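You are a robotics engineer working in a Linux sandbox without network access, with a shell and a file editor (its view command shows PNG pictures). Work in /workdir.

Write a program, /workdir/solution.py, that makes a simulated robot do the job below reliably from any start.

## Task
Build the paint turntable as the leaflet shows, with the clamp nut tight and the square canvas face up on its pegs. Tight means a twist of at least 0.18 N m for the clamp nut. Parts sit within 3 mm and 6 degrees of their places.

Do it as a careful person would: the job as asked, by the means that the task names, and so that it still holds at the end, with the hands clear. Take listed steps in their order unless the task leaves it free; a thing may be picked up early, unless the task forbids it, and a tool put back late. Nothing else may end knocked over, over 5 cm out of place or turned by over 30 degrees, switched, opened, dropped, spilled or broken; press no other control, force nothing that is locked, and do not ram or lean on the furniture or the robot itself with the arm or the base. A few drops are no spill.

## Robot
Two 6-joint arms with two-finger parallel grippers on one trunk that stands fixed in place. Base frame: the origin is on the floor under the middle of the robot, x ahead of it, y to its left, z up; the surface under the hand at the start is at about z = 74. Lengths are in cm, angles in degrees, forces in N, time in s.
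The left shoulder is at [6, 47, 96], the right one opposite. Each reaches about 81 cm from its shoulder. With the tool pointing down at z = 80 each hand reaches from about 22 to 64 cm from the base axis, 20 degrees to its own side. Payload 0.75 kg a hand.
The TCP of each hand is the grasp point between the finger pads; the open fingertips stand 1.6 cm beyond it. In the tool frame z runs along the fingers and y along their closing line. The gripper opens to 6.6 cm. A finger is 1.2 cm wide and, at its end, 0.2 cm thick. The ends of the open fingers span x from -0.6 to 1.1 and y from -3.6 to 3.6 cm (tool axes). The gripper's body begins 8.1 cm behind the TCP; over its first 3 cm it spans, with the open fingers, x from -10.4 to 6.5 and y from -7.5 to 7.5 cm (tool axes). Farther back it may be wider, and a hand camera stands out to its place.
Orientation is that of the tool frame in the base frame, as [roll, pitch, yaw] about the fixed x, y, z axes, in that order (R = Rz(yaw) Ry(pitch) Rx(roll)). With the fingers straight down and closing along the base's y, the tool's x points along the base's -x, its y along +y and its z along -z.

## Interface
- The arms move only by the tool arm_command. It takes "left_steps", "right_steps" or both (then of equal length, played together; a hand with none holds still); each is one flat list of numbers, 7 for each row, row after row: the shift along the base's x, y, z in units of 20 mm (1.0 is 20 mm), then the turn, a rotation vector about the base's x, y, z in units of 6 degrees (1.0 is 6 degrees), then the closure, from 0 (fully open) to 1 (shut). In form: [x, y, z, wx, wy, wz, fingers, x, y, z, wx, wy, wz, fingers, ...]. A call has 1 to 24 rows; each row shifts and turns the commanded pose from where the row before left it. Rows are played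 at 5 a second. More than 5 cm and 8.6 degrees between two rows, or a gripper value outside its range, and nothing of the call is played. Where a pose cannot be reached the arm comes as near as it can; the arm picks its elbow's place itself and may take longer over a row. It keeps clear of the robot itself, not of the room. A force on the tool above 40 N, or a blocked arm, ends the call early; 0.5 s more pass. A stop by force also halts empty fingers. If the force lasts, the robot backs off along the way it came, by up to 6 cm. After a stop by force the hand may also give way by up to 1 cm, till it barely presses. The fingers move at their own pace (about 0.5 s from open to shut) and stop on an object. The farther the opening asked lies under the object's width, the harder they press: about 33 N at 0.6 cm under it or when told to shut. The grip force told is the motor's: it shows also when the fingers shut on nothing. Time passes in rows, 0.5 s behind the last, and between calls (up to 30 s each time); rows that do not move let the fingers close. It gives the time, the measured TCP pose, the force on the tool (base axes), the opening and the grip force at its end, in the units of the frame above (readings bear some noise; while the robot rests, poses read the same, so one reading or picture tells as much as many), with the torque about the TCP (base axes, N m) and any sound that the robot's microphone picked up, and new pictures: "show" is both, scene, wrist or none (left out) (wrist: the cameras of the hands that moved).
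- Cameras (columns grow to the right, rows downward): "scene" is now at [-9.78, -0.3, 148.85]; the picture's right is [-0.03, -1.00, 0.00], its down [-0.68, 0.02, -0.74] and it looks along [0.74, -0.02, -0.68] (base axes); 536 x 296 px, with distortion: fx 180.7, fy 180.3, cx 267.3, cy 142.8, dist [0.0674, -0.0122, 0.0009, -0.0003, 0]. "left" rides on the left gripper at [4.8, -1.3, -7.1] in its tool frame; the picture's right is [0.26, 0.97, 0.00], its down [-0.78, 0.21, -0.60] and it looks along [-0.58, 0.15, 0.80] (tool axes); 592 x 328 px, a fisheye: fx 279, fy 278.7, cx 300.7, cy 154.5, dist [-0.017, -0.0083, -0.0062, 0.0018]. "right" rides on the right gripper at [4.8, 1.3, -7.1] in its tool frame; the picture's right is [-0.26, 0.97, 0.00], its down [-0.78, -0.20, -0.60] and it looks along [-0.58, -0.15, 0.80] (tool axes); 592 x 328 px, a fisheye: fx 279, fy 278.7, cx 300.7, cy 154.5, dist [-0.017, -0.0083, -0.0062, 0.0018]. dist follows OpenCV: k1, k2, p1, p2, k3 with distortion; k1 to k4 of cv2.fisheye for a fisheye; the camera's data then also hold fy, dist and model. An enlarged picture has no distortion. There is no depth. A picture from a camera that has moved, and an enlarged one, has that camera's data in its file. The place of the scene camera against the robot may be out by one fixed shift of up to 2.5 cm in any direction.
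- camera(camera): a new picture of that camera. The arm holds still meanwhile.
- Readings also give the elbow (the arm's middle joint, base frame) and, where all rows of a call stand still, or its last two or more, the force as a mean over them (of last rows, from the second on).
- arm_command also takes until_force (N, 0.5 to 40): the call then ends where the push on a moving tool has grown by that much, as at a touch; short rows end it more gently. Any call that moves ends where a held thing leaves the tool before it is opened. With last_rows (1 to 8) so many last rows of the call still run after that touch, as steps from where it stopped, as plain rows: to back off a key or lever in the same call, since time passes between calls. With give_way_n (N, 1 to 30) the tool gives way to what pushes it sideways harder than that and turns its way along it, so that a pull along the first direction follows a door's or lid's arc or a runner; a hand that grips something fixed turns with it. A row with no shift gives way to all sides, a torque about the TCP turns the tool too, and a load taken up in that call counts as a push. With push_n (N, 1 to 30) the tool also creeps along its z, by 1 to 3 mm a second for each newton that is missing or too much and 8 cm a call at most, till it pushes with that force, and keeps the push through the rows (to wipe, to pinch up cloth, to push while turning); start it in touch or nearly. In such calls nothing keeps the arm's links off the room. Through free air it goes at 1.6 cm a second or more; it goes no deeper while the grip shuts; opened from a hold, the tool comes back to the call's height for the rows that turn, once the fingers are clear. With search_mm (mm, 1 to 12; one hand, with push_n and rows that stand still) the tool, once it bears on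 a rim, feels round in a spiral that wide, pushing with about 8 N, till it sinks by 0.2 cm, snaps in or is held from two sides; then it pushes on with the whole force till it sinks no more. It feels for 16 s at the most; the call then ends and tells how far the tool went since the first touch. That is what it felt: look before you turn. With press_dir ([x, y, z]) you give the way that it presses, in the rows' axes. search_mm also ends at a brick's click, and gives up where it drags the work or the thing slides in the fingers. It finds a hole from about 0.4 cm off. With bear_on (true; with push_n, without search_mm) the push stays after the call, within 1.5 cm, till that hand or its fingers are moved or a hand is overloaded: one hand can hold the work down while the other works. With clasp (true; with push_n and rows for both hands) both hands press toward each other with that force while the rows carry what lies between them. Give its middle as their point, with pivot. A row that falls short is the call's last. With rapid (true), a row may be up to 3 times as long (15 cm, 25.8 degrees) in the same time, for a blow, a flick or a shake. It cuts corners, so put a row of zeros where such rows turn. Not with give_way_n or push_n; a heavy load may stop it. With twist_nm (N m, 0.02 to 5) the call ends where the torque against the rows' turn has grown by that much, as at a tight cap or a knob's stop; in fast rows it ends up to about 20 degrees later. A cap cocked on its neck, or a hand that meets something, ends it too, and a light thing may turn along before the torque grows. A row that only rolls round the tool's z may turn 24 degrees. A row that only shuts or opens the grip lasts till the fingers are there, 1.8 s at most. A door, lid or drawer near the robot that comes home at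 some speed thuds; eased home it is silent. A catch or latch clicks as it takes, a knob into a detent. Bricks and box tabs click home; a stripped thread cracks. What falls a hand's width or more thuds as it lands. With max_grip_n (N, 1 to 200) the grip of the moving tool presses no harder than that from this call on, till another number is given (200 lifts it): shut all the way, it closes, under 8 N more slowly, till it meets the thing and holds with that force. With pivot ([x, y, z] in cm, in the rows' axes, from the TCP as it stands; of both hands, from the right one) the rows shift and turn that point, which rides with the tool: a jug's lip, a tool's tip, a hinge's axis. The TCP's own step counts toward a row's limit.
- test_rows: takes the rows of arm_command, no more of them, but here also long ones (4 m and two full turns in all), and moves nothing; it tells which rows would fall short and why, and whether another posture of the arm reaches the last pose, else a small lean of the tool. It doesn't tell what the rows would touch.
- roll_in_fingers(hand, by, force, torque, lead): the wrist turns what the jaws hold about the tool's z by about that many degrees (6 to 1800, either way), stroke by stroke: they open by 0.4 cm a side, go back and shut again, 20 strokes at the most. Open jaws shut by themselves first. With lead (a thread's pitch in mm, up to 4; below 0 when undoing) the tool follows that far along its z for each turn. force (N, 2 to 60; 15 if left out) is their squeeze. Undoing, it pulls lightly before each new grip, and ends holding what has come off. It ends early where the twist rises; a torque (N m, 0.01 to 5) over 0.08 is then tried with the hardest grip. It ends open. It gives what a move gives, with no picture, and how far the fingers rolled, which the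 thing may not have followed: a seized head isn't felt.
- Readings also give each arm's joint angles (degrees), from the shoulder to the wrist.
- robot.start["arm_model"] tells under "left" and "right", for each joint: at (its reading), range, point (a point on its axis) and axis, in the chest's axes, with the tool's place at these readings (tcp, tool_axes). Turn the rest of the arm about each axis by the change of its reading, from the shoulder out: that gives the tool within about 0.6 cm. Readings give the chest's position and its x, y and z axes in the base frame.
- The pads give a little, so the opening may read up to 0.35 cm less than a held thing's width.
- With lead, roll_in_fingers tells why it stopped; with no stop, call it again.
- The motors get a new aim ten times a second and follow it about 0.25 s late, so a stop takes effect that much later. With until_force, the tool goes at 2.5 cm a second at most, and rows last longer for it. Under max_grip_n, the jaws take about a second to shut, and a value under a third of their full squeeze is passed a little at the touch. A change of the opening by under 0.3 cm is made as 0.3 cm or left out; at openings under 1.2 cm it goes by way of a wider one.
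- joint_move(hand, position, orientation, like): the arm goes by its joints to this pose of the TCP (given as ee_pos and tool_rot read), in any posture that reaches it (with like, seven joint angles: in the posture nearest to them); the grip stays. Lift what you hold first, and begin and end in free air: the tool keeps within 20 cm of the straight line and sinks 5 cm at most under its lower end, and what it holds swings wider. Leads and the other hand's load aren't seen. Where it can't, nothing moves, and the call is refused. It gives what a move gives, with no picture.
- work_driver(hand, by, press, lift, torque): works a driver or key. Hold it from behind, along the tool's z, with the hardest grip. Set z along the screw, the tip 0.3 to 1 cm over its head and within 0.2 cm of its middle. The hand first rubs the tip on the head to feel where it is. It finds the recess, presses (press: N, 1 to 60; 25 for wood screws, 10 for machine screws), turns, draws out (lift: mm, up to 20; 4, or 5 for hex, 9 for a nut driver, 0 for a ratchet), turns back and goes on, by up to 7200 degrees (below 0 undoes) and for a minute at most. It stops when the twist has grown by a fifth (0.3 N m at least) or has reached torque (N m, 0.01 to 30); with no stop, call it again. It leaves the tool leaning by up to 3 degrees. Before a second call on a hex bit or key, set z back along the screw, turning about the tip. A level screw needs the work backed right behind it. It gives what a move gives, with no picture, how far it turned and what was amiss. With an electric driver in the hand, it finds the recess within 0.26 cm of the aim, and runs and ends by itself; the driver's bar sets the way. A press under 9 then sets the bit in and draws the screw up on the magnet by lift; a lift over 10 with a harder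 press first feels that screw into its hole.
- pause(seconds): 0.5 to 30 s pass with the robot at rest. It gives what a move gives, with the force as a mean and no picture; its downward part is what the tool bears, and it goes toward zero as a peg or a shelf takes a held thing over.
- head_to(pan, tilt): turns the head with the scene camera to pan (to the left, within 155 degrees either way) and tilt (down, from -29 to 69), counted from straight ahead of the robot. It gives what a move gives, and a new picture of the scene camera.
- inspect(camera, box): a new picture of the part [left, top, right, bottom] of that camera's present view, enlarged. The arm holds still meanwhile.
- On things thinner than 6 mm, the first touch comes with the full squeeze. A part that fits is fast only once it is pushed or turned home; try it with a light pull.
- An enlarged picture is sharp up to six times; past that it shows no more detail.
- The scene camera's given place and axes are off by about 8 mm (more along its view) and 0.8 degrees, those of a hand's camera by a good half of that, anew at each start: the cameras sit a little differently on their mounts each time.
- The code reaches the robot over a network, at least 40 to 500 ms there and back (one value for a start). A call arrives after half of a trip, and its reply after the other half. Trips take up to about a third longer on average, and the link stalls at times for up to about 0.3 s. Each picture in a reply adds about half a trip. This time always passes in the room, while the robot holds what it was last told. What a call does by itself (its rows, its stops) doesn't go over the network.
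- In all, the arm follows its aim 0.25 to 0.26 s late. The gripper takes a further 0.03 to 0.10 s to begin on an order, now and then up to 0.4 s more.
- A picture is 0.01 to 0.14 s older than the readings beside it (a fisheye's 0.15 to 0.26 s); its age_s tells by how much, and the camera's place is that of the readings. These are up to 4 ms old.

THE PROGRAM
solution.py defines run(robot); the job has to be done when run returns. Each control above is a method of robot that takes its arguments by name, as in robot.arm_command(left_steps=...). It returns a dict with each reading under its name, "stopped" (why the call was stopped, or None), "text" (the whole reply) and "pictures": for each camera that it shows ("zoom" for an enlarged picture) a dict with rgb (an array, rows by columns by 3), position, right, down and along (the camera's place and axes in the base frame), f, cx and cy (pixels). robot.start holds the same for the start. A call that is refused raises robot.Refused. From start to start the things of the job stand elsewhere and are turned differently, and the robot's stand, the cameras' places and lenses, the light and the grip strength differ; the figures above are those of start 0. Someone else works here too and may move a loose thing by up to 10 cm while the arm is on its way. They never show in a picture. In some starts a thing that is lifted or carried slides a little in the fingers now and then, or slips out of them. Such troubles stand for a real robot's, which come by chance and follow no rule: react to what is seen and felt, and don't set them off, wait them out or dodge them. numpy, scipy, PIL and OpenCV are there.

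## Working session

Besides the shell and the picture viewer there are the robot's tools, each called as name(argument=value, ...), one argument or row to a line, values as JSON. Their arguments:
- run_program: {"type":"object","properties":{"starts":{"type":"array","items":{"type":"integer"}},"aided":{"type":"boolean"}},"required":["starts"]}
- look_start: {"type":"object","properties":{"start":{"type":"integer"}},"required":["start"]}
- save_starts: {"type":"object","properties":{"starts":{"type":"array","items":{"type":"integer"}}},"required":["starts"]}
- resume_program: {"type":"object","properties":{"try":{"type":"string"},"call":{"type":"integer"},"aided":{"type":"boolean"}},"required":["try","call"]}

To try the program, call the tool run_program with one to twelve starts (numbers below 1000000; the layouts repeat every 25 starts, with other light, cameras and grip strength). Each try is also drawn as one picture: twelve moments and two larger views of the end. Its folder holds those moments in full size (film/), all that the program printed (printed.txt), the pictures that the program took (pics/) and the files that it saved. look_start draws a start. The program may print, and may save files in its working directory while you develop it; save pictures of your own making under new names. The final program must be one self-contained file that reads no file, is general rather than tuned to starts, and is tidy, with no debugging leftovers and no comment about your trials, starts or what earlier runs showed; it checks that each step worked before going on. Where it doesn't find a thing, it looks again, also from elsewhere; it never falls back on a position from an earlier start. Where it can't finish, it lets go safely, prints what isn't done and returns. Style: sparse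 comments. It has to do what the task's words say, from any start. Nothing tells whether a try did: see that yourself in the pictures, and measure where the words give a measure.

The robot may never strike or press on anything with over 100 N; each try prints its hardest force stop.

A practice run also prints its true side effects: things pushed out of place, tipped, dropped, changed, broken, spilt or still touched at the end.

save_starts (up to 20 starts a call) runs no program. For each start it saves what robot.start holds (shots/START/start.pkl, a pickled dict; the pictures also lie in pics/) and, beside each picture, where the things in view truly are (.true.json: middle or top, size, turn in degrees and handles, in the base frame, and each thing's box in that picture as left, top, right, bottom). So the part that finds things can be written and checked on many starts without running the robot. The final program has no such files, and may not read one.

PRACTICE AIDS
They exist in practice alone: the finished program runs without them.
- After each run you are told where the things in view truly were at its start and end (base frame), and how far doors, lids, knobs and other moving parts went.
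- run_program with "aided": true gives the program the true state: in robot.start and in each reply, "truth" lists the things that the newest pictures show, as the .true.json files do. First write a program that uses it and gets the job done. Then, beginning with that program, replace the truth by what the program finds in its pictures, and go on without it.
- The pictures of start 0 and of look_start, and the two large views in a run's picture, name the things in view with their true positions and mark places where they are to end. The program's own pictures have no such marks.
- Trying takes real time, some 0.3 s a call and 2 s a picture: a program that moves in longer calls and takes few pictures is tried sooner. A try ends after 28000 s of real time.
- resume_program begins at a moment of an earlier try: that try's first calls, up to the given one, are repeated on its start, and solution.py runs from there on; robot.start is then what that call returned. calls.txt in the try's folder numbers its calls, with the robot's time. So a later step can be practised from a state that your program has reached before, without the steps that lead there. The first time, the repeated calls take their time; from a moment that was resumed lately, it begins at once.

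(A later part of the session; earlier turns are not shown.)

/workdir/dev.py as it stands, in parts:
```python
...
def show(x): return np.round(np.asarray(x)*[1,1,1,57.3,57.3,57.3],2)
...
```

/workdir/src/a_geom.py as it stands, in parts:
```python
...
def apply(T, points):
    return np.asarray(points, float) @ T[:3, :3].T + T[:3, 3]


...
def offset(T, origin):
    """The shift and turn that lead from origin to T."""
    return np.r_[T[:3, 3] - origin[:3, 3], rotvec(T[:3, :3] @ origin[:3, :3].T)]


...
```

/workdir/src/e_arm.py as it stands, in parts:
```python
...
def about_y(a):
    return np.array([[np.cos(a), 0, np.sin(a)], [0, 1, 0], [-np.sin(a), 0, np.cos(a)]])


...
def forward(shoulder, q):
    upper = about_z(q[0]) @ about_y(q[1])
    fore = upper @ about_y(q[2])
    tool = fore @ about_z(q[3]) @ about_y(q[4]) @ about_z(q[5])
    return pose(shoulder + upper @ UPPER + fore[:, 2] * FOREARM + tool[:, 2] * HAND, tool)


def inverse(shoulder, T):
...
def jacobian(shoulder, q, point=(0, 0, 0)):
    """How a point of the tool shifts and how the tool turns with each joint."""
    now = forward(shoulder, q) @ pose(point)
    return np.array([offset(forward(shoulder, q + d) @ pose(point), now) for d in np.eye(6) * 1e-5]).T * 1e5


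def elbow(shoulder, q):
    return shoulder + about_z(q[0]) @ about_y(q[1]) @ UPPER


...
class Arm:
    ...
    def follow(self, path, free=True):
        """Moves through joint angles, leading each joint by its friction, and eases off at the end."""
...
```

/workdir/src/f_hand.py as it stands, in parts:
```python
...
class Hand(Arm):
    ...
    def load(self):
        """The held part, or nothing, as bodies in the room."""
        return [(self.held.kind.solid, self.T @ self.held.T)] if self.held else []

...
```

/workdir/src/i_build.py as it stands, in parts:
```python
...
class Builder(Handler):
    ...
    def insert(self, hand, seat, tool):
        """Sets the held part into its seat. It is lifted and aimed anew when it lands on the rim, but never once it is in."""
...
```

```bash
cd /workdir; cat tools/plot.py | head -30; cat > tmp/fr2.py <<'EOF'
import sys; sys.path.insert(0,'/workdir')
from dev import *
def data(s,name,run='069'):
    log,raw,start=pickle.load(open(f'runs/{run}_start{s}/follow.pkl','rb'))
    sh=np.array([6,47*(1 if name=='left' else -1),start['chest position'][2]])
    out=[]
    for r in log:
        if r['name']!=name: continue
        way=np.zeros(6); path=list(r['path'])
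        for q,last in zip(path,[r['q0']]+path): way=np.where(np.abs(q-last)>0.02*DEG,np.sign(q-last),way)
        push=path[-1]+r['state'][:,0]+r['state'][:,1]*way
        out.append(dict(r,way=way,push=push,big=len(path)>1,sh=sh))
    return out
if __name__=='__main__':
  for s,name in ((0,'left'),(1,'right')):
    D=data(s,name)
    print(s,name)
    for r in D:
        if r['big']: print(r['way'].astype(int),'q',(r['q1']/DEG).round(0),'lead',(r['push']-r['q1'])/DEG,'cart',show(offset(forward(r['sh'],r['push']),forward(r['sh'],r['q1']))))
    for r in D:
        e=offset(forward(r['sh'],r['q1']),forward(r['sh'],r['path'][-1]))
        if not r['big'] and abs(e[2])>0.35: print('OUT %.2f'%e[2],'want',(r['path'][-1]-r['q0'])/DEG,'miss',(r['q1']-r['path'][-1])/DEG,r['state'][1:3].ravel()/DEG)
EOF
python tmp/fr2.py
```

```text
import numpy as np, cv2
def panel(series,w=400,h=260,title='',dots=True):
    im=np.full((h,w,3),255,np.uint8); X=np.hstack([s[0] for s in series]); Y=np.hstack([s[1] for s in series])
    x0,x1,y0,y1=X.min(),X.max()+1e-9,Y.min(),Y.max()+1e-9
    for (x,y),c in zip(series,[(200,0,0),(0,0,220),(0,150,0),(0,0,0),(200,0,200),(0,160,200)]):
        p=np.c_[(np.asarray(x)-x0)/(x1-x0)*(w-20)+10,h-18-(np.asarray(y)-y0)/(y1-y0)*(h-36)]
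        cv2.polylines(im,[np.rint(p*16).astype(np.int32)],False,c,1,cv2.LINE_AA,4)
        if dots:
            for u in p: cv2.circle(im,tuple(int(v) for v in u),2,c,-1)
    cv2.putText(im,'%s y %.2f..%.2f'%(title,y0,y1),(3,12),0,0.42,(0,0,0),1); cv2.putText(im,'x %.2f..%.2f'%(x0,x1),(3,h-3),0,0.42,(0,0,0),1)
    return im
0 left
[ 1 -1  1  0  1  1] q [ -2. -27. 103.  -0. 103.   6.] lead [-0.58 -1.39  1.02  0.2  -0.44 -0.6 ] cart [-0.48 -0.12 -0.01  0.16 -0.82  0.07]
[-1  1 -1  1 -1 -1] q [-47.  15.  86.   2.  74. -24.] lead [-0.19  0.28 -0.99  0.39 -0.41 -0.53] cart [ 0.38 -0.46  0.34 -0.62 -1.01  0.24]
[-1  1  1 -1 -1  1] q [-59.  18.  89.  -1.  37.   2.] lead [-0.12 -0.06  0.01  0.62 -1.03 -0.7 ] cart [ 0.16 -0.23  0.26 -0.84 -0.7   0.28]
[ 1 -1  1  1  1 -1] q [-30.   1. 109.  10.  57. -36.] lead [-0.17 -0.95  0.06  0.32 -0.21 -0.66] cart [ 0.02 -0.04  0.64 -0.47 -1.1   0.33]
[-1  1  1  1 -1 -1] q [-48.   3. 114.  38.  37. -63.] lead [-0.11 -0.03  0.52  1.09 -0.69 -1.34] cart [-0.02 -0.02 -0.12 -0.34 -0.44  0.06]
[-1  1 -1 -1  1  1] q [-58.  28.  74.  28.  45. -45.] lead [-0.07 -0.02 -0.63  0.68 -0.39 -0.59] cart [ 0.22 -0.3   0.61 -0.87 -0.88  0.06]
[ 1  1 -1 -1  1  1] q [-30.  40.  45.  -2.  83.  11.] lead [-0.34 -0.43  0.02  0.23 -0.53 -0.31] cart [-0.   -0.31  0.46 -0.33 -0.88 -0.  ]
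[-1 -1  1  1 -1 -1] q [-50.  27.  71.  11.  64. -32.] lead [-0.02 -1.9   0.13  0.29 -0.65 -0.61] cart [ 0.1  -0.05  1.82 -1.89 -1.65  0.39]
[ 1 -1  1  1 -1 -1] q [-42. -16. 131.  25.  28. -37.] lead [-0.02 -0.43  0.19  1.2  -0.91 -1.28] cart [ 0.15 -0.08  0.39 -0.8  -1.05  0.08]
[ 1  1 -1 -1  1  1] q [-28.  -9. 128.   7.  26. -10.] lead [-0.2   0.46 -0.55  1.06 -0.82 -1.12] cart [ 0.47 -0.27  0.23 -0.27 -0.96  0.1 ]
[-1  1 -1 -1  1  1] q [-35.  11. 101. -29.  36.  46.] lead [-0.26  0.2  -0.58  0.02 -1.05 -0.08] cart [ 0.4  -0.38  0.37 -0.59 -1.13  0.26]
[-1 -1  1  1  1 -1] q [-39.   3. 106.   3.  48.  -8.] lead [-0.25 -1.03  0.14  0.54 -0.52 -0.95] cart [ 0.02 -0.08  0.77 -0.83 -1.19  0.42]
[ 1 -1 -1 -1  1  1] q [ -2. -27. 104.   0. 103.   5.] lead [-0.43 -0.73  0.07  0.22 -0.67 -0.37] cart [ 0.   -0.08  0.24  0.15 -1.34 -0.01]
OUT -1.06 want [-0.42 -0.73  2.59 -0.53 -2.08  0.58] miss [-0.31  0.74  0.57  0.21 -0.37 -0.17] [-0.97  0.54  0.32  0.34]
OUT -0.38 want [-0.05  2.27  0.76  2.19 -1.49 -2.3 ] miss [ 0.01  0.45  0.11 -0.71 -0.14  0.89] [ 0.38  0.83 -0.01  0.21]
1 right
[-1 -1  1  1  1 -1] q [  3. -27. 103.   0. 103.  -5.] lead [-0.21 -1.03  0.88  0.04 -0.39  0.01] cart [-0.36 -0.08 -0.08  0.06 -0.53 -0.21]
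[ 1  1 -1 -1 -1  1] q [42. 27. 73. -3. 52.  6.] lead [ 0.18 -0.47 -0.07 -0.16 -0.91  0.54] cart [ 0.12  0.3   0.68  1.07 -1.02 -0.22]
[-1 -1  1  1 -1 -1] q [40. 18. 89.  2. 39. -4.] lead [-0.13 -1.65  0.02  0.33 -0.27 -0.14] cart [ 0.04 -0.04  1.62  1.39 -1.33 -0.12]
[-1  1 -1  1  1 -1] q [ 32.  32.  71.  14.  43. -24.] lead [-0.04  0.1  -1.41 -0.03  0.23  0.53] cart [ 0.43  0.23  0.86  0.77 -0.71 -0.4 ]
[ 1  1 -1 -1  1 -1] q [ 48.  35.  55.  10.  71. -26.] lead [ 0.02 -0.26 -0.57 -0.17 -0.31  0.09] cart [ 0.2   0.17  0.66  0.75 -0.85 -0.12]
[-1 -1  1 -1 -1  1] q [ 43.   2. 104. -13.  49.  27.] lead [-0.3  -0.88 -0.08 -0.14 -0.83  0.52] cart [ 0.31 -0.02  0.87  1.36 -1.27 -0.54]
[ 1  1 -1  1  1 -1] q [53. 44. 41. -4. 80. 15.] lead [-0.14 -0.25 -0.75  0.28 -0.01 -0.02] cart [ 0.17  0.14  0.72  0.97 -0.39 -0.09]
[-1 -1  1  1 -1 -1] q [ 41.  24.  74.  10.  66. -34.] lead [ 0.05 -1.36 -0.21  0.22 -0.38  0.15] cart [ 0.04  0.18  1.44  1.45 -1.29 -0.19]
[-1 -1  1 -1  1  1] q [  3. -28. 104.   0. 103.  -6.] lead [ 0.23 -0.68  0.44 -0.11 -0.17  0.73] cart [-0.24  0.04  0.02 -0.07 -0.42 -0.52]
OUT -0.40 want [ 0.   -0.34  0.    0.25 -0.65  0.15] miss [-0.05  0.28  0.3   0.18 -0.56 -0.04] [-1.    0.54  0.24  0.29]
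OUT -0.82 want [ 0.   -0.75  1.77 -0.39 -1.39  0.23] miss [-0.08  0.47  0.56  0.18 -0.19 -0.15] [-0.77  0.52 -0.41  0.33]
```

```bash
cd /workdir; cat > tmp/fr3.py <<'EOF'
import sys; sys.path.insert(0,'/workdir'); sys.path.insert(0,'/workdir/tmp')
from fr2 import *
def grav(sh,q):
    """gravity torque (Nm) from point masses"""
    T=forward(sh,q); el=elbow(sh,q); wr=apply(T,-HAND*EZ)
    def pts(q):
        T=forward(sh,q); el=elbow(sh,q); wr=apply(T,-HAND*EZ)
        return np.array([sh+0.7*(el-sh),(el+wr)/2,apply(T,[0,0,-12])])[:,2]
    m=np.array([0.8,0.75,0.9])
    return np.array([(pts(q+d)-pts(q))@m for d in np.eye(6)*1e-5])*1e5*9.81/100
sets=[(s,n) for s in (0,1,2) for n in ('left','right')]
ALL={k:data(*k) for k in sets}
for D in ALL.values():
    for r in D: r['g']=grav(r['sh'],r['q1']); r['J']=jacobian(r['sh'],r['q1'])
def rows(k,r,opts):
    out=[]; Ji=np.linalg.inv(r['J']); mv=(r['q1']-r['q0'])*r['way']>(-1 if r['big'] else 0.06*DEG)
    for j in np.flatnonzero(mv&(r['way']!=0)):
        f={}
        if 'cart' in opts:
            for a in range(6): f[('c',k,a)]=Ji[j,a]/DEG*(1 if a<3 else DEG)
        if 'const' in opts: f[('k',k,j)]=1
        if 'grav' in opts and j in(1,2,3,4): f[('g',k if 'gk' in opts else 0,j)]=r['g'][j]
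        f[('b',k if 'bk' in opts else 0,j)]=r['way'][j]
        if 'load' in opts and j in(1,2,4): f[('l',0,j)]=r['way'][j]*abs(r['g'][j])
        if 'big' in opts and r['big']: f[('B',0,j)]=r['way'][j]
        if 'post' in opts:
            for w,Wd in (('r',np.diag([0,0,0,1,1,1])),('p',np.diag([1,1,1,0,0,0])*1e4)):
                M=Ji@Wd@Ji.T
                f[('P',w,'q')]=(M@r['q1'])[j]/DEG*1e-3
                for a in range(6): f[('P',w,a,k[1])]=M[j,a]/DEG*1e-3
        out.append((f,(r['push']-r['q1'])[j]/DEG,j,r['big']))
    return out
def fit(opts,showp=False):
    R=[x for k,D in ALL.items() for r in D[1:] for x in rows(k,r,opts)]
    keys=list(dict.fromkeys(a for f,*_ in R for a in f)); A=np.array([[f.get(a,0) for a in keys] for f,*_ in R]); y=np.array([r[1] for r in R]); js=np.array([r[2] for r in R]); big=np.array([r[3] for r in R])
    w=1/np.array([.06,.12,.18,.22,.18,.22])[js]
    x=np.linalg.solve((A*w[:,None]**2).T@A+np.eye(len(keys))*0.3,(A*w[:,None]**2).T@y); res=y-A@x
    print(opts,len(keys),'inch',np.array([res[(js==j)&~big].std() for j in range(6)]),'big',np.array([res[(js==j)&big].std() for j in range(6)]))
    if showp:
        P=dict(zip(keys,x))
        for k in sets: print('  ',k,'c',np.array([P.get(('c',k,a),0) for a in range(6)]),'b',np.array([P.get(('b',k,a),0) for a in range(6)]),'g',np.array([P.get(('g',k,a),0) for a in range(6)]))
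        print('  ',{a:round(v,3) for a,v in P.items() if not isinstance(a[1],tuple)})
if __name__=='__main__':
  fit(['const','bk']); fit(['cart','bk']); fit(['cart','grav','bk']); fit(['cart','grav','load'],True); fit(['cart','grav','load','bk','gk'],True); fit(['cart','grav','load','bk','big']); fit(['cart','grav','load','bk','post'],True)
  print(np.array([r['g'] for r in ALL[0,'left'] if r['big']]))
EOF
python tmp/fr3.py
```

```text
['const', 'bk'] 72 inch [0.14 0.27 0.26 0.36 0.25 0.4 ] big [0.15 0.4  0.37 0.23 0.28 0.28]
['cart', 'bk'] 72 inch [0.22 0.3  0.26 0.26 0.24 0.25] big [0.19 0.34 0.65 0.31 0.36 0.28]
['cart', 'grav', 'bk'] 76 inch [0.1  0.16 0.23 0.18 0.2  0.23] big [0.14 0.22 0.29 0.18 0.23 0.26]
['cart', 'grav', 'load'] 49 inch [0.06 0.13 0.23 0.19 0.2  0.23] big [0.16 0.21 0.29 0.18 0.23 0.26]
   (0, 'left') c [ 0.08 -0.13 -0.23 -0.02 -0.26  0.21] b [0 0 0 0 0 0] g [0 0 0 0 0 0]
   (0, 'right') c [ 0.04 -0.01 -0.17  0.1  -0.06 -0.31] b [0 0 0 0 0 0] g [0 0 0 0 0 0]
   (1, 'left') c [ 0.08 -0.08 -0.27 -0.03 -0.1   0.4 ] b [0 0 0 0 0 0] g [0 0 0 0 0 0]
   (1, 'right') c [ 0.12  0.08 -0.2   0.06  0.06 -0.16] b [0 0 0 0 0 0] g [0 0 0 0 0 0]
   (2, 'left') c [ 0.03 -0.13 -0.32 -0.   -0.17  0.2 ] b [0 0 0 0 0 0] g [0 0 0 0 0 0]
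   (2, 'right') c [ 0.05  0.05 -0.29  0.02  0.1  -0.31] b [0 0 0 0 0 0] g [0 0 0 0 0 0]
   {('b', 0, np.int64(0)): np.float64(0.044), ('g', 0, np.int64(1)): np.float64(0.147), ('b', 0, np.int64(1)): np.float64(0.402), ('l', 0, np.int64(1)): np.float64(0.055), ('g', 0, np.int64(2)): np.float64(0.064), ('b', 0, np.int64(2)): np.float64(0.296), ('l', 0, np.int64(2)): np.float64(0.024), ('g', 0, np.int64(4)): np.float64(0.575), ('b', 0, np.int64(4)): np.float64(0.119), ('l', 0, np.int64(4)): np.float64(0.116), ('b', 0, np.int64(5)): np.float64(0.073), ('g', 0, np.int64(3)): np.float64(0.234), ('b', 0, np.int64(3)): np.float64(0.082)}
['cart', 'grav', 'load', 'bk', 'gk'] 99 inch [0.09 0.13 0.23 0.18 0.2  0.23] big [0.14 0.2  0.28 0.17 0.23 0.25]
   (0, 'left') c [ 0.11 -0.14 -0.23 -0.04 -0.28  0.22] b [0.   0.39 0.27 0.02 0.15 0.03] g [0.   0.16 0.05 0.39 0.45 0.  ]
   (0, 'right') c [ 0.   -0.02 -0.13  0.08 -0.05 -0.29] b [0.06 0.41 0.38 0.07 0.09 0.12] g [0.   0.13 0.1  0.22 0.87 0.  ]
   (1, 'left') c [ 0.05 -0.08 -0.25 -0.01 -0.07  0.39] b [0.1  0.39 0.27 0.12 0.15 0.08] g [0.   0.14 0.06 0.02 0.9  0.  ]
   (1, 'right') c [ 0.21  0.16 -0.21  0.16 -0.   -0.19] b [0.11 0.35 0.12 0.07 0.12 0.07] g [ 0.    0.18 -0.04  0.47  0.44  0.  ]
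   (2, 'left') c [ 0.03 -0.11 -0.32 -0.04 -0.21  0.25] b [-0.05  0.38  0.27  0.13  0.1   0.08] g [0.   0.14 0.09 0.21 0.14 0.  ]
   (2, 'right') c [-0.09 -0.05 -0.49 -0.23  0.34 -0.28] b [0.08 0.34 0.37 0.06 0.09 0.11] g [0.   0.14 0.19 0.52 0.71 0.  ]
   {('l', 0, np.int64(1)): np.float64(0.059), ('l', 0, np.int64(2)): np.float64(0.03), ('l', 0, np.int64(4)): np.float64(0.104)}
['cart', 'grav', 'load', 'bk', 'big'] 85 inch [0.03 0.13 0.23 0.18 0.2  0.23] big [0.15 0.2  0.28 0.17 0.22 0.26]
['cart', 'grav', 'load', 'bk', 'post'] 105 inch [0.09 0.13 0.22 0.18 0.2  0.22] big [0.13 0.2  0.29 0.16 0.23 0.24]
   (0, 'left') c [ 0.03 -0.08 -0.27 -0.01 -0.21  0.23] b [-0.01  0.32  0.    0.02  0.1   0.04] g [0 0 0 0 0 0]
   (0, 'right') c [ 0.06  0.1  -0.24  0.14 -0.11 -0.3 ] b [0.07 0.34 0.13 0.07 0.06 0.12] g [0 0 0 0 0 0]
   (1, 'left') c [ 0.02 -0.02 -0.29 -0.   -0.05  0.37] b [0.09 0.34 0.01 0.08 0.13 0.07] g [0 0 0 0 0 0]
   (1, 'right') c [ 0.07  0.13 -0.4  -0.05  0.16 -0.13] b [ 0.07  0.25 -0.11  0.08  0.07  0.05] g [0 0 0 0 0 0]
   (2, 'left') c [-0.04 -0.06 -0.38  0.   -0.06  0.23] b [-0.03  0.32 -0.05  0.15  0.06  0.09] g [0 0 0 0 0 0]
   (2, 'right') c [ 0.02  0.12 -0.45 -0.06  0.15 -0.29] b [ 0.08  0.26 -0.04  0.07  0.06  0.11] g [0 0 0 0 0 0]
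   {('P', 'r', 'q'): np.float64(0.101), ('P', 'r', 0, 'left'): np.float64(-2.667), ('P', 'r', 1, 'left'): np.float64(-0.483), ('P', 'r', 2, 'left'): np.float64(1.397), ('P', 'r', 3, 'left'): np.float64(-0.386), ('P', 'r', 4, 'left'): np.float64(1.213), ('P', 'r', 5, 'left'): np.float64(-0.055), ('P', 'p', 'q'): np.float64(0.034), ('P', 'p', 0, 'left'): np.float64(0.006), ('P', 'p', 1, 'left'): np.float64(-0.588), ('P', 'p', 2, 'left'): np.float64(-0.741), ('P', 'p', 3, 'left'): np.float64(-0.189), ('P', 'p', 4, 'left'): np.float64(-0.792), ('P', 'p', 5, 'left'): np.float64(-0.075), ('g', 0, np.int64(1)): np.float64(0.146), ('l', 0, np.int64(1)): np.float64(0.068), ('g', 0, np.int64(2)): np.float64(0.098), ('l', 0, np.int64(2)): np.float64(0.101), ('g', 0, np.int64(4)): np.float64(0.313), ('l', 0, np.int64(4)): np.float64(0.236), ('g', 0, np.int64(3)): np.float64(0.108), ('P', 'r', 0, 'right'): np.float64(1.183), ('P', 'r', 1, 'right'): np.float64(3.218), ('P', 'r', 2, 'right'): np.float64(0.741), ('P', 'r', 3, 'right'): np.float64(0.598), ('P', 'r', 4, 'right'): np.float64(-0.992), ('P', 'r', 5, 'right'): np.float64(0.157), ('P', 'p', 0, 'right'): np.float64(-0.016), ('P', 'p', 1, 'right'): np.float64(-1.019), ('P', 'p', 2, 'right'): np.float64(-0.765), ('P', 'p', 3, 'right'): np.float64(-0.102), ('P', 'p', 4, 'right'): np.float64(-0.551), ('P', 'p', 5, 'right'): np.float64(-0.235)}
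[[ 0.   -1.89 -3.65 -0.   -0.    0.  ]
 [ 0.   -6.71 -3.74  0.03 -0.06  0.  ]
 [ 0.   -7.23 -4.01 -0.01 -0.42  0.  ]
 [ 0.   -5.05 -3.69  0.09 -0.15  0.  ]
 [ 0.   -5.36 -3.69  0.23 -0.2   0.  ]
 [ 0.   -8.25 -4.06  0.23 -0.32  0.  ]
 [ 0.   -9.04 -3.89 -0.03 -0.15  0.  ]
 [ 0.   -8.07 -3.93  0.12 -0.21  0.  ]
 [ 0.   -3.27 -3.83  0.13 -0.37  0.  ]
 [ 0.   -3.98 -3.69  0.03 -0.4   0.  ]
 [ 0.   -6.4  -3.85 -0.19 -0.3   0.  ]
 [ 0.   -5.41 -3.83  0.03 -0.28  0.  ]
 [ 0.   -1.84 -3.66  0.   -0.01  0.  ]]
```

```bash
cd /workdir; cat > tmp/fr4.py <<'EOF'
import sys; sys.path.insert(0,'/workdir'); sys.path.insert(0,'/workdir/tmp')
from fr3 import *
for k in [(0,'left'),(2,'right')]:
    print(k)
    for r in ALL[k][2:62]:
        m=(r['q1']-r['q0'])/DEG; l=(r['push']-r['q1'])/DEG; e=(inverse(r['sh'],r['aim1'])-r['q1'])/DEG
        print('BIG' if r['big'] else '   ','sh q %6.2f w %2d mv %5.2f lead %5.2f rest %5.2f | el q %6.2f w %2d mv %5.2f lead %5.2f rest %5.2f | wr w %2d mv %5.2f lead %5.2f'%(r['q1'][1]/DEG,r['way'][1],m[1],l[1],e[1],r['q1'][2]/DEG,r['way'][2],m[2],l[2],e[2],r['way'][4],m[4],l[4]))
EOF
python tmp/fr4.py
```

```text
(0, 'left')
BIG sh q  15.40 w  1 mv 42.05 lead  0.28 rest -0.49 | el q  85.82 w -1 mv -17.51 lead -0.99 rest -0.72 | wr w -1 mv -29.06 lead -0.41
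    sh q  16.13 w  1 mv  0.73 lead -0.04 rest -0.85 | el q  85.12 w -1 mv -0.70 lead -0.49 rest -0.10 | wr w -1 mv -0.83 lead -0.72
    sh q  16.10 w -1 mv -0.03 lead -1.48 rest -0.71 | el q  85.12 w  0 mv -0.00 lead -0.32 rest -0.32 | wr w  1 mv  0.22 lead -0.26
    sh q  16.11 w  0 mv  0.00 lead -0.69 rest -0.69 | el q  85.41 w  1 mv  0.29 lead  0.20 rest -0.17 | wr w -1 mv -0.31 lead -0.80
    sh q  16.09 w  0 mv -0.02 lead -0.67 rest -0.67 | el q  85.59 w  1 mv  0.18 lead  0.42 rest  0.01 | wr w -1 mv -0.42 lead -0.82
    sh q  16.08 w  0 mv -0.01 lead -0.67 rest -0.67 | el q  85.97 w  1 mv  0.39 lead  0.32 rest -0.14 | wr w -1 mv -0.28 lead -0.81
    sh q  16.07 w  0 mv -0.01 lead -0.67 rest -0.67 | el q  86.57 w  1 mv  0.59 lead  0.14 rest -0.33 | wr w -1 mv -0.70 lead -0.65
    sh q  16.08 w  0 mv  0.01 lead -0.69 rest -0.69 | el q  86.99 w  1 mv  0.43 lead  0.27 rest -0.18 | wr w -1 mv -0.70 lead -0.74
    sh q  16.38 w  1 mv  0.31 lead  0.08 rest -0.71 | el q  86.99 w  0 mv -0.00 lead -0.20 rest -0.20 | wr w  0 mv -0.31 lead -0.23
    sh q  16.32 w  0 mv -0.07 lead -0.63 rest -0.63 | el q  87.51 w  1 mv  0.52 lead  0.16 rest -0.30 | wr w -1 mv -0.39 lead -0.51
BIG sh q  17.77 w  1 mv  1.45 lead -0.06 rest -0.85 | el q  88.90 w  1 mv  1.39 lead  0.01 rest -0.44 | wr w -1 mv -33.49 lead -1.03
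    sh q  17.85 w  1 mv  0.08 lead  0.16 rest -0.62 | el q  89.86 w  1 mv  0.96 lead -0.22 rest -0.66 | wr w -1 mv -2.22 lead -0.54
    sh q  17.84 w  1 mv -0.00 lead  0.19 rest -0.59 | el q  89.87 w  0 mv  0.01 lead -0.53 rest -0.53 | wr w  0 mv -0.09 lead -0.52
    sh q  18.18 w  1 mv  0.34 lead -0.01 rest -0.80 | el q  89.75 w  0 mv -0.12 lead -0.41 rest -0.41 | wr w  1 mv  0.28 lead -0.64
    sh q  18.12 w  0 mv -0.06 lead -0.65 rest -0.65 | el q  89.96 w  1 mv  0.21 lead  0.28 rest -0.16 | wr w -1 mv -0.71 lead -0.99
    sh q  18.11 w  0 mv -0.01 lead -0.71 rest -0.71 | el q  89.98 w  1 mv  0.02 lead  0.31 rest -0.13 | wr w  0 mv  0.11 lead -0.83
    sh q  18.13 w  0 mv  0.01 lead -0.73 rest -0.73 | el q  89.98 w  1 mv -0.01 lead  0.56 rest  0.12 | wr w -1 mv -0.21 lead -1.11
    sh q  18.10 w  0 mv -0.03 lead -0.69 rest -0.69 | el q  90.31 w  1 mv  0.34 lead  0.18 rest -0.26 | wr w  0 mv  0.14 lead -0.91
    sh q  18.26 w  1 mv  0.16 lead  0.19 rest -0.60 | el q  90.27 w  0 mv -0.04 lead -0.19 rest -0.19 | wr w -1 mv -0.01 lead -1.12
    sh q  18.27 w  0 mv  0.01 lead -0.67 rest -0.67 | el q  90.58 w  1 mv  0.31 lead  0.55 rest  0.10 | wr w -1 mv -1.00 lead -1.11
BIG sh q   0.57 w -1 mv -17.70 lead -0.95 rest -0.16 | el q 109.10 w  1 mv 18.52 lead  0.06 rest -0.39 | wr w  1 mv 24.22 lead -0.21
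    sh q   1.74 w  1 mv  1.17 lead  0.26 rest -0.43 | el q 109.84 w  1 mv  0.74 lead  0.11 rest -0.33 | wr w -1 mv -0.94 lead -0.67
    sh q   2.20 w  1 mv  0.45 lead  0.15 rest -0.46 | el q 109.81 w  0 mv -0.03 lead -0.32 rest -0.32 | wr w -1 mv -0.07 lead -0.68
    sh q   2.19 w  0 mv -0.01 lead -0.37 rest -0.37 | el q 109.93 w  1 mv  0.12 lead  0.47 rest  0.02 | wr w -1 mv -0.57 lead -0.85
    sh q   2.17 w  0 mv -0.02 lead -0.36 rest -0.36 | el q 110.18 w  1 mv  0.25 lead  0.40 rest -0.05 | wr w -1 mv -0.04 lead -0.92
    sh q   2.19 w  0 mv  0.02 lead -0.40 rest -0.40 | el q 110.58 w  1 mv  0.40 lead  0.38 rest -0.07 | wr w -1 mv -0.59 lead -0.89
    sh q   2.23 w  1 mv  0.03 lead  0.50 rest -0.09 | el q 110.60 w  0 mv  0.02 lead -0.18 rest -0.18 | wr w  0 mv  0.01 lead -0.61
    sh q   2.39 w  1 mv  0.17 lead  0.52 rest -0.11 | el q 110.58 w  0 mv -0.02 lead -0.13 rest -0.13 | wr w  0 mv  0.10 lead -0.71
    sh q   2.39 w  0 mv -0.00 lead -0.22 rest -0.22 | el q 111.09 w  1 mv  0.50 lead  0.31 rest -0.13 | wr w -1 mv -0.81 lead -0.92
BIG sh q   3.31 w  1 mv  0.92 lead -0.03 rest -0.67 | el q 113.77 w  1 mv  2.69 lead  0.52 rest  0.08 | wr w -1 mv -17.61 lead -0.69
    sh q   3.46 w  1 mv  0.15 lead  0.15 rest -0.45 | el q 114.88 w  1 mv  1.10 lead  0.41 rest -0.05 | wr w -1 mv -1.08 lead -0.48
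    sh q   3.65 w  1 mv  0.18 lead  0.05 rest -0.56 | el q 115.05 w  0 mv  0.18 lead -0.18 rest -0.18 | wr w  1 mv -0.20 lead  0.07
    sh q   3.67 w  1 mv  0.02 lead  0.36 rest -0.24 | el q 115.10 w  0 mv  0.05 lead -0.05 rest -0.05 | wr w  0 mv -0.18 lead -0.14
    sh q   3.65 w  1 mv -0.02 lead  0.39 rest -0.22 | el q 115.16 w  0 mv  0.06 lead -0.06 rest -0.06 | wr w  0 mv -0.31 lead  0.00
    sh q   3.89 w  1 mv  0.24 lead  0.31 rest -0.30 | el q 115.19 w  0 mv  0.03 lead -0.03 rest -0.03 | wr w  1 mv  0.30 lead -0.09
    sh q   4.01 w  1 mv  0.12 lead  0.43 rest -0.19 | el q 115.41 w  0 mv  0.22 lead -0.22 rest -0.22 | wr w -1 mv -0.50 lead -0.12
    sh q   4.30 w  1 mv  0.29 lead  0.39 rest -0.23 | el q 115.40 w  0 mv -0.00 lead -0.24 rest -0.24 | wr w  0 mv  0.10 lead -0.25
    sh q   4.56 w  1 mv  0.26 lead  0.35 rest -0.27 | el q 115.57 w  0 mv  0.16 lead -0.41 rest -0.41 | wr w  0 mv -0.10 lead -0.05
    sh q   4.91 w  1 mv  0.35 lead  0.35 rest -0.27 | el q 115.58 w  0 mv  0.01 lead -0.26 rest -0.26 | wr w -1 mv -0.12 lead -0.39
BIG sh q  27.91 w  1 mv 23.00 lead -0.02 rest -0.64 | el q  74.10 w -1 mv -41.47 lead -0.63 rest -0.18 | wr w  1 mv 10.70 lead -0.39
    sh q  27.91 w  0 mv  0.00 lead -0.60 rest -0.60 | el q  75.29 w  1 mv  1.18 lead  0.21 rest -0.24 | wr w -1 mv -1.70 lead -0.56
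    sh q  27.90 w  0 mv -0.01 lead -0.59 rest -0.59 | el q  76.08 w  1 mv  0.79 lead -0.04 rest -0.47 | wr w -1 mv -0.71 lead -0.52
    sh q  27.90 w  0 mv -0.00 lead -0.60 rest -0.60 | el q  76.82 w  1 mv  0.74 lead -0.03 rest -0.43 | wr w -1 mv -1.17 lead -0.40
    sh q  28.00 w  1 mv  0.10 lead  0.15 rest -0.44 | el q  76.90 w  0 mv  0.08 lead -0.40 rest -0.40 | wr w  0 mv -0.11 lead -0.26
    sh q  28.01 w  1 mv  0.01 lead  0.29 rest -0.30 | el q  77.00 w  0 mv  0.10 lead -0.42 rest -0.42 | wr w  0 mv -0.20 lead -0.18
    sh q  28.26 w  1 mv  0.26 lead  0.11 rest -0.49 | el q  77.00 w  0 mv  0.00 lead -0.32 rest -0.32 | wr w  0 mv  0.13 lead -0.42
    sh q  28.26 w  0 mv -0.00 lead -0.45 rest -0.45 | el q  77.75 w  1 mv  0.75 lead -0.18 rest -0.56 | wr w -1 mv -0.93 lead -0.25
    sh q  28.53 w  1 mv  0.27 lead  0.10 rest -0.50 | el q  77.73 w  0 mv -0.03 lead -0.34 rest -0.34 | wr w -1 mv -0.08 lead -0.46
BIG sh q  39.77 w  1 mv 11.24 lead -0.43 rest -1.03 | el q  45.39 w -1 mv -32.33 lead  0.02 rest  0.38 | wr w  1 mv 41.79 lead -0.53
    sh q  39.78 w -1 mv  0.01 lead -2.25 rest -1.70 | el q  48.55 w  1 mv  3.16 lead  0.09 rest -0.25 | wr w -1 mv -2.45 lead -0.44
    sh q  38.96 w -1 mv -0.82 lead -2.46 rest -1.56 | el q  48.48 w  0 mv -0.07 lead  0.11 rest  0.11 | wr w -1 mv -0.16 lead -0.60
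    sh q  38.88 w  0 mv -0.08 lead -1.33 rest -1.33 | el q  48.77 w  1 mv  0.29 lead  0.36 rest  0.16 | wr w -1 mv -0.22 lead -0.71
    sh q  38.88 w  0 mv -0.00 lead -1.40 rest -1.40 | el q  49.17 w  1 mv  0.41 lead  0.30 rest  0.08 | wr w -1 mv -0.29 lead -0.73
    sh q  38.90 w  0 mv  0.02 lead -1.43 rest -1.43 | el q  49.59 w  1 mv  0.42 lead  0.30 rest  0.09 | wr w -1 mv -0.29 lead -0.87
    sh q  38.89 w  0 mv -0.01 lead -1.40 rest -1.40 | el q  50.16 w  1 mv  0.57 lead  0.17 rest -0.05 | wr w -1 mv -0.43 lead -0.90
    sh q  38.83 w  0 mv -0.06 lead -1.35 rest -1.35 | el q  51.01 w  1 mv  0.85 lead -0.12 rest -0.33 | wr w -1 mv -0.88 lead -0.63
    sh q  38.81 w  0 mv -0.02 lead -1.38 rest -1.38 | el q  51.31 w  1 mv  0.29 lead  0.36 rest  0.17 | wr w -1 mv -0.49 lead -0.97
    sh q  38.81 w  0 mv -0.00 lead -1.40 rest -1.40 | el q  51.31 w  1 mv  0.00 lead  0.65 rest  0.45 | wr w -1 mv -0.09 lead -1.19
BIG sh q  27.36 w -1 mv -11.44 lead -1.90 rest -0.95 | el q  70.77 w  1 mv 19.47 lead  0.13 rest -0.09 | wr w -1 mv -12.92 lead -0.65
    sh q  27.91 w  1 mv  0.55 lead  0.10 rest -0.81 | el q  72.01 w  1 mv  1.24 lead -0.11 rest -0.32 | wr w -1 mv -1.27 lead -0.50
(2, 'right')
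BIG sh q  28.60 w  1 mv 56.37 lead -0.27 rest -0.81 | el q  70.20 w -1 mv -33.93 lead -0.72 rest -0.49 | wr w -1 mv -42.40 lead -0.60
    sh q  28.53 w -1 mv -0.07 lead -1.48 rest -1.03 | el q  69.99 w  0 mv -0.22 lead -0.11 rest -0.11 | wr w -1 mv -1.11 lead -0.69
    sh q  28.51 w -1 mv -0.02 lead -1.66 rest -1.06 | el q  69.90 w  0 mv -0.09 lead  0.01 rest  0.01 | wr w  1 mv  0.21 lead -0.38
    sh q  28.53 w  0 mv  0.03 lead -0.95 rest -0.95 | el q  70.04 w  1 mv  0.14 lead  0.50 rest  0.20 | wr w -1 mv -0.09 lead -0.97
    sh q  28.52 w  0 mv -0.01 lead -0.92 rest -0.92 | el q  70.23 w  1 mv  0.19 lead  0.67 rest  0.29 | wr w -1 mv -0.19 lead -1.06
    sh q  28.52 w  0 mv  0.00 lead -0.92 rest -0.92 | el q  70.60 w  1 mv  0.37 lead  0.60 rest  0.18 | wr w -1 mv -0.34 lead -1.03
    sh q  28.53 w  0 mv  0.01 lead -0.93 rest -0.93 | el q  71.11 w  1 mv  0.51 lead  0.53 rest  0.10 | wr w -1 mv -0.68 lead -0.91
    sh q  28.54 w  0 mv  0.00 lead -0.93 rest -0.93 | el q  71.51 w  1 mv  0.40 lead  0.64 rest  0.21 | wr w -1 mv -0.71 lead -0.85
    sh q  28.52 w  0 mv -0.01 lead -0.91 rest -0.91 | el q  72.22 w  1 mv  0.72 lead  0.29 rest -0.15 | wr w -1 mv -0.39 lead -0.89
    sh q  28.50 w  0 mv -0.02 lead -0.90 rest -0.90 | el q  72.36 w  1 mv  0.13 lead  0.97 rest  0.55 | wr w -1 mv -0.74 lead -1.26
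BIG sh q  23.22 w -1 mv -5.28 lead -1.47 rest -0.83 | el q  77.37 w  1 mv  5.02 lead  0.03 rest -0.41 | wr w -1 mv -5.80 lead -0.60
    sh q  23.65 w  1 mv  0.43 lead -0.01 rest -0.64 | el q  77.34 w  0 mv -0.04 lead -0.08 rest -0.08 | wr w -1 mv  0.05 lead -1.11
    sh q  23.89 w  1 mv  0.24 lead -0.07 rest -0.77 | el q  77.21 w  0 mv -0.13 lead  0.02 rest  0.02 | wr w -1 mv  0.09 lead -1.27
    sh q  23.89 w  0 mv  0.00 lead -0.76 rest -0.76 | el q  77.51 w  1 mv  0.30 lead  0.57 rest  0.14 | wr w -1 mv -0.70 lead -1.22
    sh q  23.89 w  0 mv  0.00 lead -0.76 rest -0.76 | el q  77.89 w  1 mv  0.38 lead  0.43 rest  0.00 | wr w -1 mv -0.70 lead -0.77
    sh q  23.87 w  0 mv -0.02 lead -0.74 rest -0.74 | el q  78.49 w  1 mv  0.60 lead  0.18 rest -0.25 | wr w -1 mv -0.40 lead -0.77
    sh q  23.86 w  0 mv -0.02 lead -0.74 rest -0.74 | el q  79.11 w  1 mv  0.62 lead  0.28 rest -0.14 | wr w -1 mv -0.79 lead -0.98
    sh q  23.83 w  0 mv -0.02 lead -0.73 rest -0.73 | el q  79.73 w  1 mv  0.62 lead  0.26 rest -0.17 | wr w -1 mv -0.81 lead -0.99
    sh q  23.84 w  0 mv  0.01 lead -0.76 rest -0.76 | el q  80.01 w  1 mv  0.28 lead  0.60 rest  0.17 | wr w -1 mv -1.11 lead -0.78
    sh q  23.84 w  0 mv -0.00 lead -0.75 rest -0.75 | el q  80.38 w  1 mv  0.38 lead  0.27 rest -0.16 | wr w  1 mv  0.28 lead -0.69
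BIG sh q  16.93 w -1 mv -6.91 lead -1.81 rest -1.11 | el q  87.09 w  1 mv  6.71 lead  0.74 rest  0.31 | wr w -1 mv -4.49 lead -0.88
    sh q  16.91 w  0 mv -0.01 lead -0.98 rest -0.98 | el q  88.49 w  1 mv  1.40 lead  0.57 rest  0.14 | wr w -1 mv -1.10 lead -1.20
    sh q  16.89 w  0 mv -0.02 lead -0.97 rest -0.97 | el q  88.48 w  0 mv -0.01 lead  0.09 rest  0.09 | wr w -1 mv -0.59 lead -0.60
    sh q  16.91 w  1 mv  0.02 lead -0.18 rest -0.93 | el q  88.51 w  0 mv  0.03 lead  0.05 rest  0.05 | wr w  1 mv  0.42 lead -0.60
    sh q  16.88 w  0 mv -0.03 lead -0.93 rest -0.93 | el q  89.38 w  1 mv  0.87 lead  0.19 rest -0.24 | wr w -1 mv -1.11 lead -0.64
    sh q  17.31 w  1 mv  0.43 lead -0.36 rest -1.12 | el q  89.34 w  0 mv -0.04 lead  0.04 rest  0.04 | wr w -1 mv -0.27 lead -0.78
    sh q  17.28 w  0 mv -0.03 lead -0.99 rest -0.99 | el q  89.78 w  1 mv  0.43 lead  0.47 rest  0.04 | wr w -1 mv -0.43 lead -0.96
    sh q  17.40 w  1 mv  0.13 lead -0.17 rest -0.91 | el q  89.78 w  0 mv  0.01 lead  0.00 rest  0.00 | wr w  0 mv -0.10 lead -0.61
    sh q  17.38 w  0 mv -0.02 lead -0.96 rest -0.96 | el q  90.47 w  1 mv  0.68 lead  0.26 rest -0.17 | wr w -1 mv -1.01 lead -0.56
    sh q  17.39 w  1 mv  0.01 lead -0.00 rest -0.74 | el q  90.56 w  0 mv  0.09 lead -0.12 rest -0.12 | wr w  0 mv -0.20 lead -0.46
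    sh q  17.37 w  1 mv -0.01 lead  0.08 rest -0.67 | el q  90.71 w  0 mv  0.15 lead -0.18 rest -0.18 | wr w  1 mv  0.13 lead -0.50
BIG sh q  37.84 w  1 mv 20.47 lead -0.37 rest -1.13 | el q  51.09 w -1 mv -39.62 lead -0.14 rest  0.29 | wr w  1 mv 25.86 lead -0.97
    sh q  37.79 w  0 mv -0.06 lead -1.04 rest -1.04 | el q  52.59 w  1 mv  1.50 lead  0.32 rest -0.09 | wr w -1 mv -1.76 lead -0.72
    sh q  37.79 w  0 mv -0.00 lead -1.10 rest -1.10 | el q  53.40 w  1 mv  0.82 lead  0.02 rest -0.34 | wr w -1 mv -0.69 lead -0.53
    sh q  37.73 w  0 mv -0.06 lead -1.04 rest -1.04 | el q  54.19 w  1 mv  0.78 lead -0.07 rest -0.38 | wr w -1 mv -0.84 lead -0.44
    sh q  37.71 w  0 mv -0.02 lead -1.08 rest -1.08 | el q  54.57 w  1 mv  0.39 lead  0.21 rest -0.07 | wr w -1 mv -0.20 lead -0.95
    sh q  37.70 w  0 mv -0.01 lead -1.09 rest -1.09 | el q  54.91 w  1 mv  0.34 lead  0.33 rest  0.04 | wr w -1 mv -0.57 lead -0.92
    sh q  37.72 w  0 mv  0.01 lead -1.11 rest -1.11 | el q  55.30 w  1 mv  0.39 lead  0.27 rest -0.03 | wr w -1 mv -0.51 lead -0.76
    sh q  37.71 w  0 mv -0.01 lead -1.09 rest -1.09 | el q  55.60 w  1 mv  0.30 lead  0.33 rest  0.03 | wr w -1 mv -0.40 lead -0.73
    sh q  37.70 w  0 mv -0.01 lead -1.08 rest -1.08 | el q  56.09 w  1 mv  0.49 lead  0.12 rest -0.18 | wr w -1 mv -0.21 lead -0.80
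BIG sh q  21.42 w -1 mv -16.28 lead -1.43 rest -0.70 | el q  78.82 w  1 mv 22.73 lead -0.53 rest -0.83 | wr w  1 mv -0.37 lead  0.26
    sh q  21.99 w  1 mv  0.58 lead  0.08 rest -0.54 | el q  78.77 w  0 mv -0.05 lead -0.56 rest -0.56 | wr w -1 mv  0.17 lead -0.50
    sh q  22.20 w  1 mv  0.21 lead  0.15 rest -0.60 | el q  78.78 w  0 mv  0.01 lead -0.63 rest -0.63 | wr w -1 mv -0.00 lead -0.57
    sh q  22.38 w  1 mv  0.18 lead  0.01 rest -0.76 | el q  78.70 w  0 mv -0.08 lead -0.53 rest -0.53 | wr w -1 mv -0.18 lead -0.48
    sh q  22.36 w  0 mv -0.02 lead -0.66 rest -0.66 | el q  78.96 w  1 mv  0.27 lead -0.14 rest -0.43 | wr w -1 mv -0.50 lead -0.47
    sh q  22.36 w  0 mv -0.00 lead -0.68 rest -0.68 | el q  78.97 w  1 mv  0.00 lead  0.17 rest -0.12 | wr w -1 mv -0.12 lead -0.66
    sh q  22.35 w  0 mv -0.02 lead -0.67 rest -0.67 | el q  79.23 w  1 mv  0.27 lead  0.00 rest -0.29 | wr w -1 mv -0.38 lead -0.29
    sh q  22.34 w  0 mv -0.00 lead -0.68 rest -0.68 | el q  79.60 w  1 mv  0.37 lead -0.08 rest -0.37 | wr w -1 mv -0.43 lead -0.17
    sh q  22.33 w  0 mv -0.02 lead -0.67 rest -0.67 | el q  79.87 w  1 mv  0.27 lead  0.04 rest -0.26 | wr w -1 mv -0.30 lead -0.33
    sh q  22.31 w  0 mv -0.02 lead -0.67 rest -0.67 | el q  80.10 w  1 mv  0.23 lead  0.12 rest -0.18 | wr w -1 mv -0.28 lead -0.42
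    sh q  22.32 w  0 mv  0.01 lead -0.70 rest -0.70 | el q  80.40 w  1 mv  0.30 lead  0.08 rest -0.21 | wr w -1 mv -0.20 lead -0.53
BIG sh q  29.47 w  1 mv  7.15 lead  0.03 rest -0.72 | el q  67.86 w -1 mv -12.53 lead -1.16 rest -0.87 | wr w -1 mv -1.72 lead -0.48
    sh q  29.96 w  1 mv  0.49 lead -0.02 rest -0.77 | el q  67.80 w  0 mv -0.07 lead -0.68 rest -0.68 | wr w -1 mv -0.85 lead -0.32
    sh q  29.93 w  0 mv -0.03 lead -0.71 rest -0.71 | el q  68.29 w  1 mv  0.49 lead -0.54 rest -0.87 | wr w -1 mv -0.53 lead -0.07
    sh q  29.92 w  0 mv -0.01 lead -0.73 rest -0.73 | el q  68.30 w  1 mv  0.01 lead -0.09 rest -0.40 | wr w -1 mv -0.18 lead -0.44
    sh q  29.91 w  0 mv -0.01 lead -0.73 rest -0.73 | el q  68.71 w  1 mv  0.41 lead -0.43 rest -0.78 | wr w  0 mv -0.01 lead -0.19
    sh q  29.91 w  0 mv  0.00 lead -0.74 rest -0.74 | el q  68.73 w  1 mv  0.02 lead  0.16 rest -0.18 | wr w -1 mv -0.58 lead -0.56
    sh q  29.90 w  0 mv -0.01 lead -0.73 rest -0.73 | el q  68.98 w  1 mv  0.25 lead -0.15 rest -0.52 | wr w  0 mv -0.01 lead -0.23
    sh q  29.90 w  0 mv  0.01 lead -0.75 rest -0.75 | el q  68.99 w  1 mv  0.00 lead  0.22 rest -0.15 | wr w -1 mv -0.02 lead -0.81
    sh q  29.90 w  0 mv -0.00 lead -0.74 rest -0.74 | el q  69.32 w  1 mv  0.33 lead -0.03 rest -0.42 | wr w -1 mv -0.57 lead -0.33
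```

```bash
cd /workdir; cat > tmp/fr5.py <<'EOF'
import sys; sys.path.insert(0,'/workdir'); sys.path.insert(0,'/workdir/tmp')
from fr2 import *
from scipy.optimize import minimize
sets=[(s,n) for s in (0,1,2) for n in ('left','right')]
ALL={k:data(*k) for k in sets}
for D in ALL.values():
    for r in D:
        q=r['q1']; r['J']=jacobian(r['sh'],q); r['Ji']=np.linalg.inv(r['J'])
        g=0.125*jacobian(r['sh'],q,(0,0,-14))[2]; g[1]-=0.09*(about_y(q[1])@UPPER)[0]; r['g']=g
        r['travel']=np.abs(r['path'][-1]-r['q0']).max()/DEG
def Hm(r,way):
    g=r['g']; Ji=r['Ji']*np.r_[[1/DEG]*3,1,1,1]
    return np.hstack([Ji,Ji[:,3:],np.eye(6),np.diag(g),np.diag(way),np.diag(way*np.abs(g))])
def run(p,verbose=False):
    e=np.exp(p); out=[]
    for k,D in ALL.items():
        x=np.r_[0.05,-0.1*(1 if k[1]=='left' else -1),-0.25,0,0,0.25*(1 if k[1]=='left' else -1),np.zeros(9),[0,.147,.07,.25,.55,0],[.06,.40,.25,.08,.12,.08],[0,.055,.025,0,.1,0]]
        sb=e[0]*np.array([.4,1,1,1,1,1])
        P=np.diag(np.r_[[.25]*3,[.3]*3,[e[1]]*3,sb,[0,.015,.03,.1,.15,0],[.03,.06,.06,.03,.03,.03],[0,.008,.008,0,.03,0]]**2)
        for i,r in enumerate(D):
            keep=np.exp(-np.r_[[e[2]+r['travel']*e[3]]*3,[e[4]+r['travel']*e[5]]*6]); A=np.ones(len(x)); A[6:15]=keep
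            x=x*A; P=P*np.outer(A,A); P[6:15,6:15]+=np.diag((1-keep**2)*np.r_[[e[1]]*3,sb]**2)
            way=r['way']; mv=(r['q1']-r['q0'])/DEG; y=(r['push']-r['q1'])/DEG
            went=np.where(way!=0,way,np.sign(mv)*(np.abs(mv)>np.array([.06,.12,.18,.22,.18,.22])))
            H=Hm(r,went); res=y-H@x
            stuck=(way!=0)&(mv*way<0.05)&(not r['big'])
            use=(went!=0)&~(stuck&(res*way<0))
            if i: out.append((np.where(use&(way!=0),res,0),r['big'],r['J']@np.where(use&(way!=0),res,0)*DEG, r['J']@np.where(use&(way!=0),(r['path'][-1]-r['q1']),0)))
            H=H[use]; R=np.diag((np.array([e[6],e[7],e[8],e[9],e[9],e[9]])[use])**2); S=H@P@H.T+R
            K=P@H.T@np.linalg.inv(S); x=x+K@res[use]; P=P-K@H@P
        if verbose: print(k,x[:6],x[15:21],x[21:27],x[27:])
    E=np.array([o[2] for o in out]); big=np.array([o[1] for o in out]); O=np.array([o[3] for o in out])
    if verbose:
        for nm,X in (('new',E),('old',O)): print(nm,'inch',show(np.sqrt((X[~big]**2).mean(0))),np.abs(X[~big,:3]).max(0),'big',show(np.sqrt((X[big]**2).mean(0))),np.abs(X[big,:3]).max(0))
    return ((E*[1,1,1,5,5,5])**2).sum(1).mean()
p0=np.log([.1,.25,.3,.1,.02,.05,.05,.1,.1,.12])
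print(run(p0,True))
r=minimize(lambda p:run(p)*100+0.01*((p-p0)**2).sum(),p0,method='Powell',options=dict(maxfev=250)); print(np.exp(r.x).round(3).tolist()); print(run(r.x,True))
EOF
python tmp/fr5.py
```

```text
(0, 'left') [ 0.07 -0.07 -0.31  0.11 -0.17  0.28] [0.   0.16 0.08 0.27 0.53 0.  ] [0.01 0.35 0.28 0.06 0.13 0.07] [0.   0.07 0.03 0.   0.1  0.  ]
(0, 'right') [-0.01 -0.03 -0.24  0.01  0.01 -0.31] [0.   0.14 0.09 0.27 0.54 0.  ] [0.07 0.37 0.25 0.08 0.11 0.09] [0.   0.06 0.03 0.   0.1  0.  ]
(1, 'left') [ 0.01 -0.04 -0.35  0.11 -0.04  0.32] [0.   0.15 0.1  0.28 0.54 0.  ] [0.05 0.4  0.24 0.08 0.12 0.08] [0.   0.06 0.02 0.   0.1  0.  ]
(1, 'right') [ 0.05  0.04 -0.33 -0.01  0.22 -0.21] [0.   0.15 0.08 0.27 0.53 0.  ] [0.05 0.39 0.2  0.09 0.11 0.09] [0.   0.05 0.02 0.   0.09 0.  ]
(2, 'left') [ 0.05 -0.09 -0.33  0.01 -0.14  0.32] [0.   0.15 0.06 0.27 0.55 0.  ] [0.   0.38 0.23 0.11 0.11 0.09] [0.   0.06 0.02 0.   0.1  0.  ]
(2, 'right') [-0.01  0.02 -0.39 -0.11  0.15 -0.21] [0.   0.15 0.09 0.25 0.61 0.  ] [0.05 0.41 0.27 0.08 0.11 0.07] [0.   0.05 0.03 0.   0.09 0.  ]
new inch [0.05 0.05 0.13 0.15 0.17 0.15] [0.18 0.17 0.58] big [0.13 0.1  0.16 0.16 0.19 0.14] [0.37 0.2  0.48]
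old inch [0.06 0.05 0.16 0.16 0.18 0.15] [0.23 0.18 1.06] big [0.22 0.19 0.5  0.46 0.63 0.33] [0.82 0.52 1.32]
0.025511738912628076
[0.157, 0.215, 0.225, 0.12, 0.023, 0.086, 0.069, 0.116, 0.268, 0.394]
(0, 'left') [ 0.07 -0.07 -0.31  0.11 -0.19  0.27] [0.   0.15 0.08 0.26 0.53 0.  ] [0.01 0.37 0.26 0.07 0.12 0.08] [0.   0.06 0.03 0.   0.1  0.  ]
(0, 'right') [ 0.   -0.02 -0.23  0.05 -0.01 -0.31] [0.   0.14 0.08 0.25 0.54 0.  ] [0.06 0.38 0.25 0.08 0.12 0.09] [0.   0.06 0.03 0.   0.1  0.  ]
(1, 'left') [ 0.03 -0.06 -0.32  0.06 -0.07  0.33] [0.   0.15 0.08 0.26 0.55 0.  ] [0.05 0.4  0.24 0.08 0.12 0.08] [0.   0.06 0.02 0.   0.1  0.  ]
(1, 'right') [ 0.07  0.05 -0.3   0.01  0.18 -0.19] [0.   0.15 0.07 0.26 0.53 0.  ] [0.04 0.38 0.22 0.08 0.12 0.09] [0.   0.05 0.02 0.   0.1  0.  ]
(2, 'left') [ 0.05 -0.08 -0.35  0.03 -0.13  0.31] [0.   0.15 0.06 0.26 0.54 0.  ] [0.01 0.38 0.23 0.1  0.12 0.09] [0.   0.06 0.02 0.   0.1  0.  ]
(2, 'right') [ 0.    0.03 -0.38 -0.07  0.12 -0.23] [0.   0.15 0.08 0.25 0.54 0.  ] [0.05 0.39 0.24 0.08 0.12 0.08] [0.   0.05 0.02 0.   0.1  0.  ]
new inch [0.05 0.05 0.12 0.15 0.16 0.15] [0.18 0.18 0.56] big [0.13 0.1  0.15 0.15 0.17 0.14] [0.36 0.23 0.47]
old inch [0.06 0.05 0.16 0.16 0.18 0.15] [0.23 0.18 1.06] big [0.22 0.19 0.5  0.46 0.63 0.33] [0.82 0.52 1.32]
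0.023955480713312324
```

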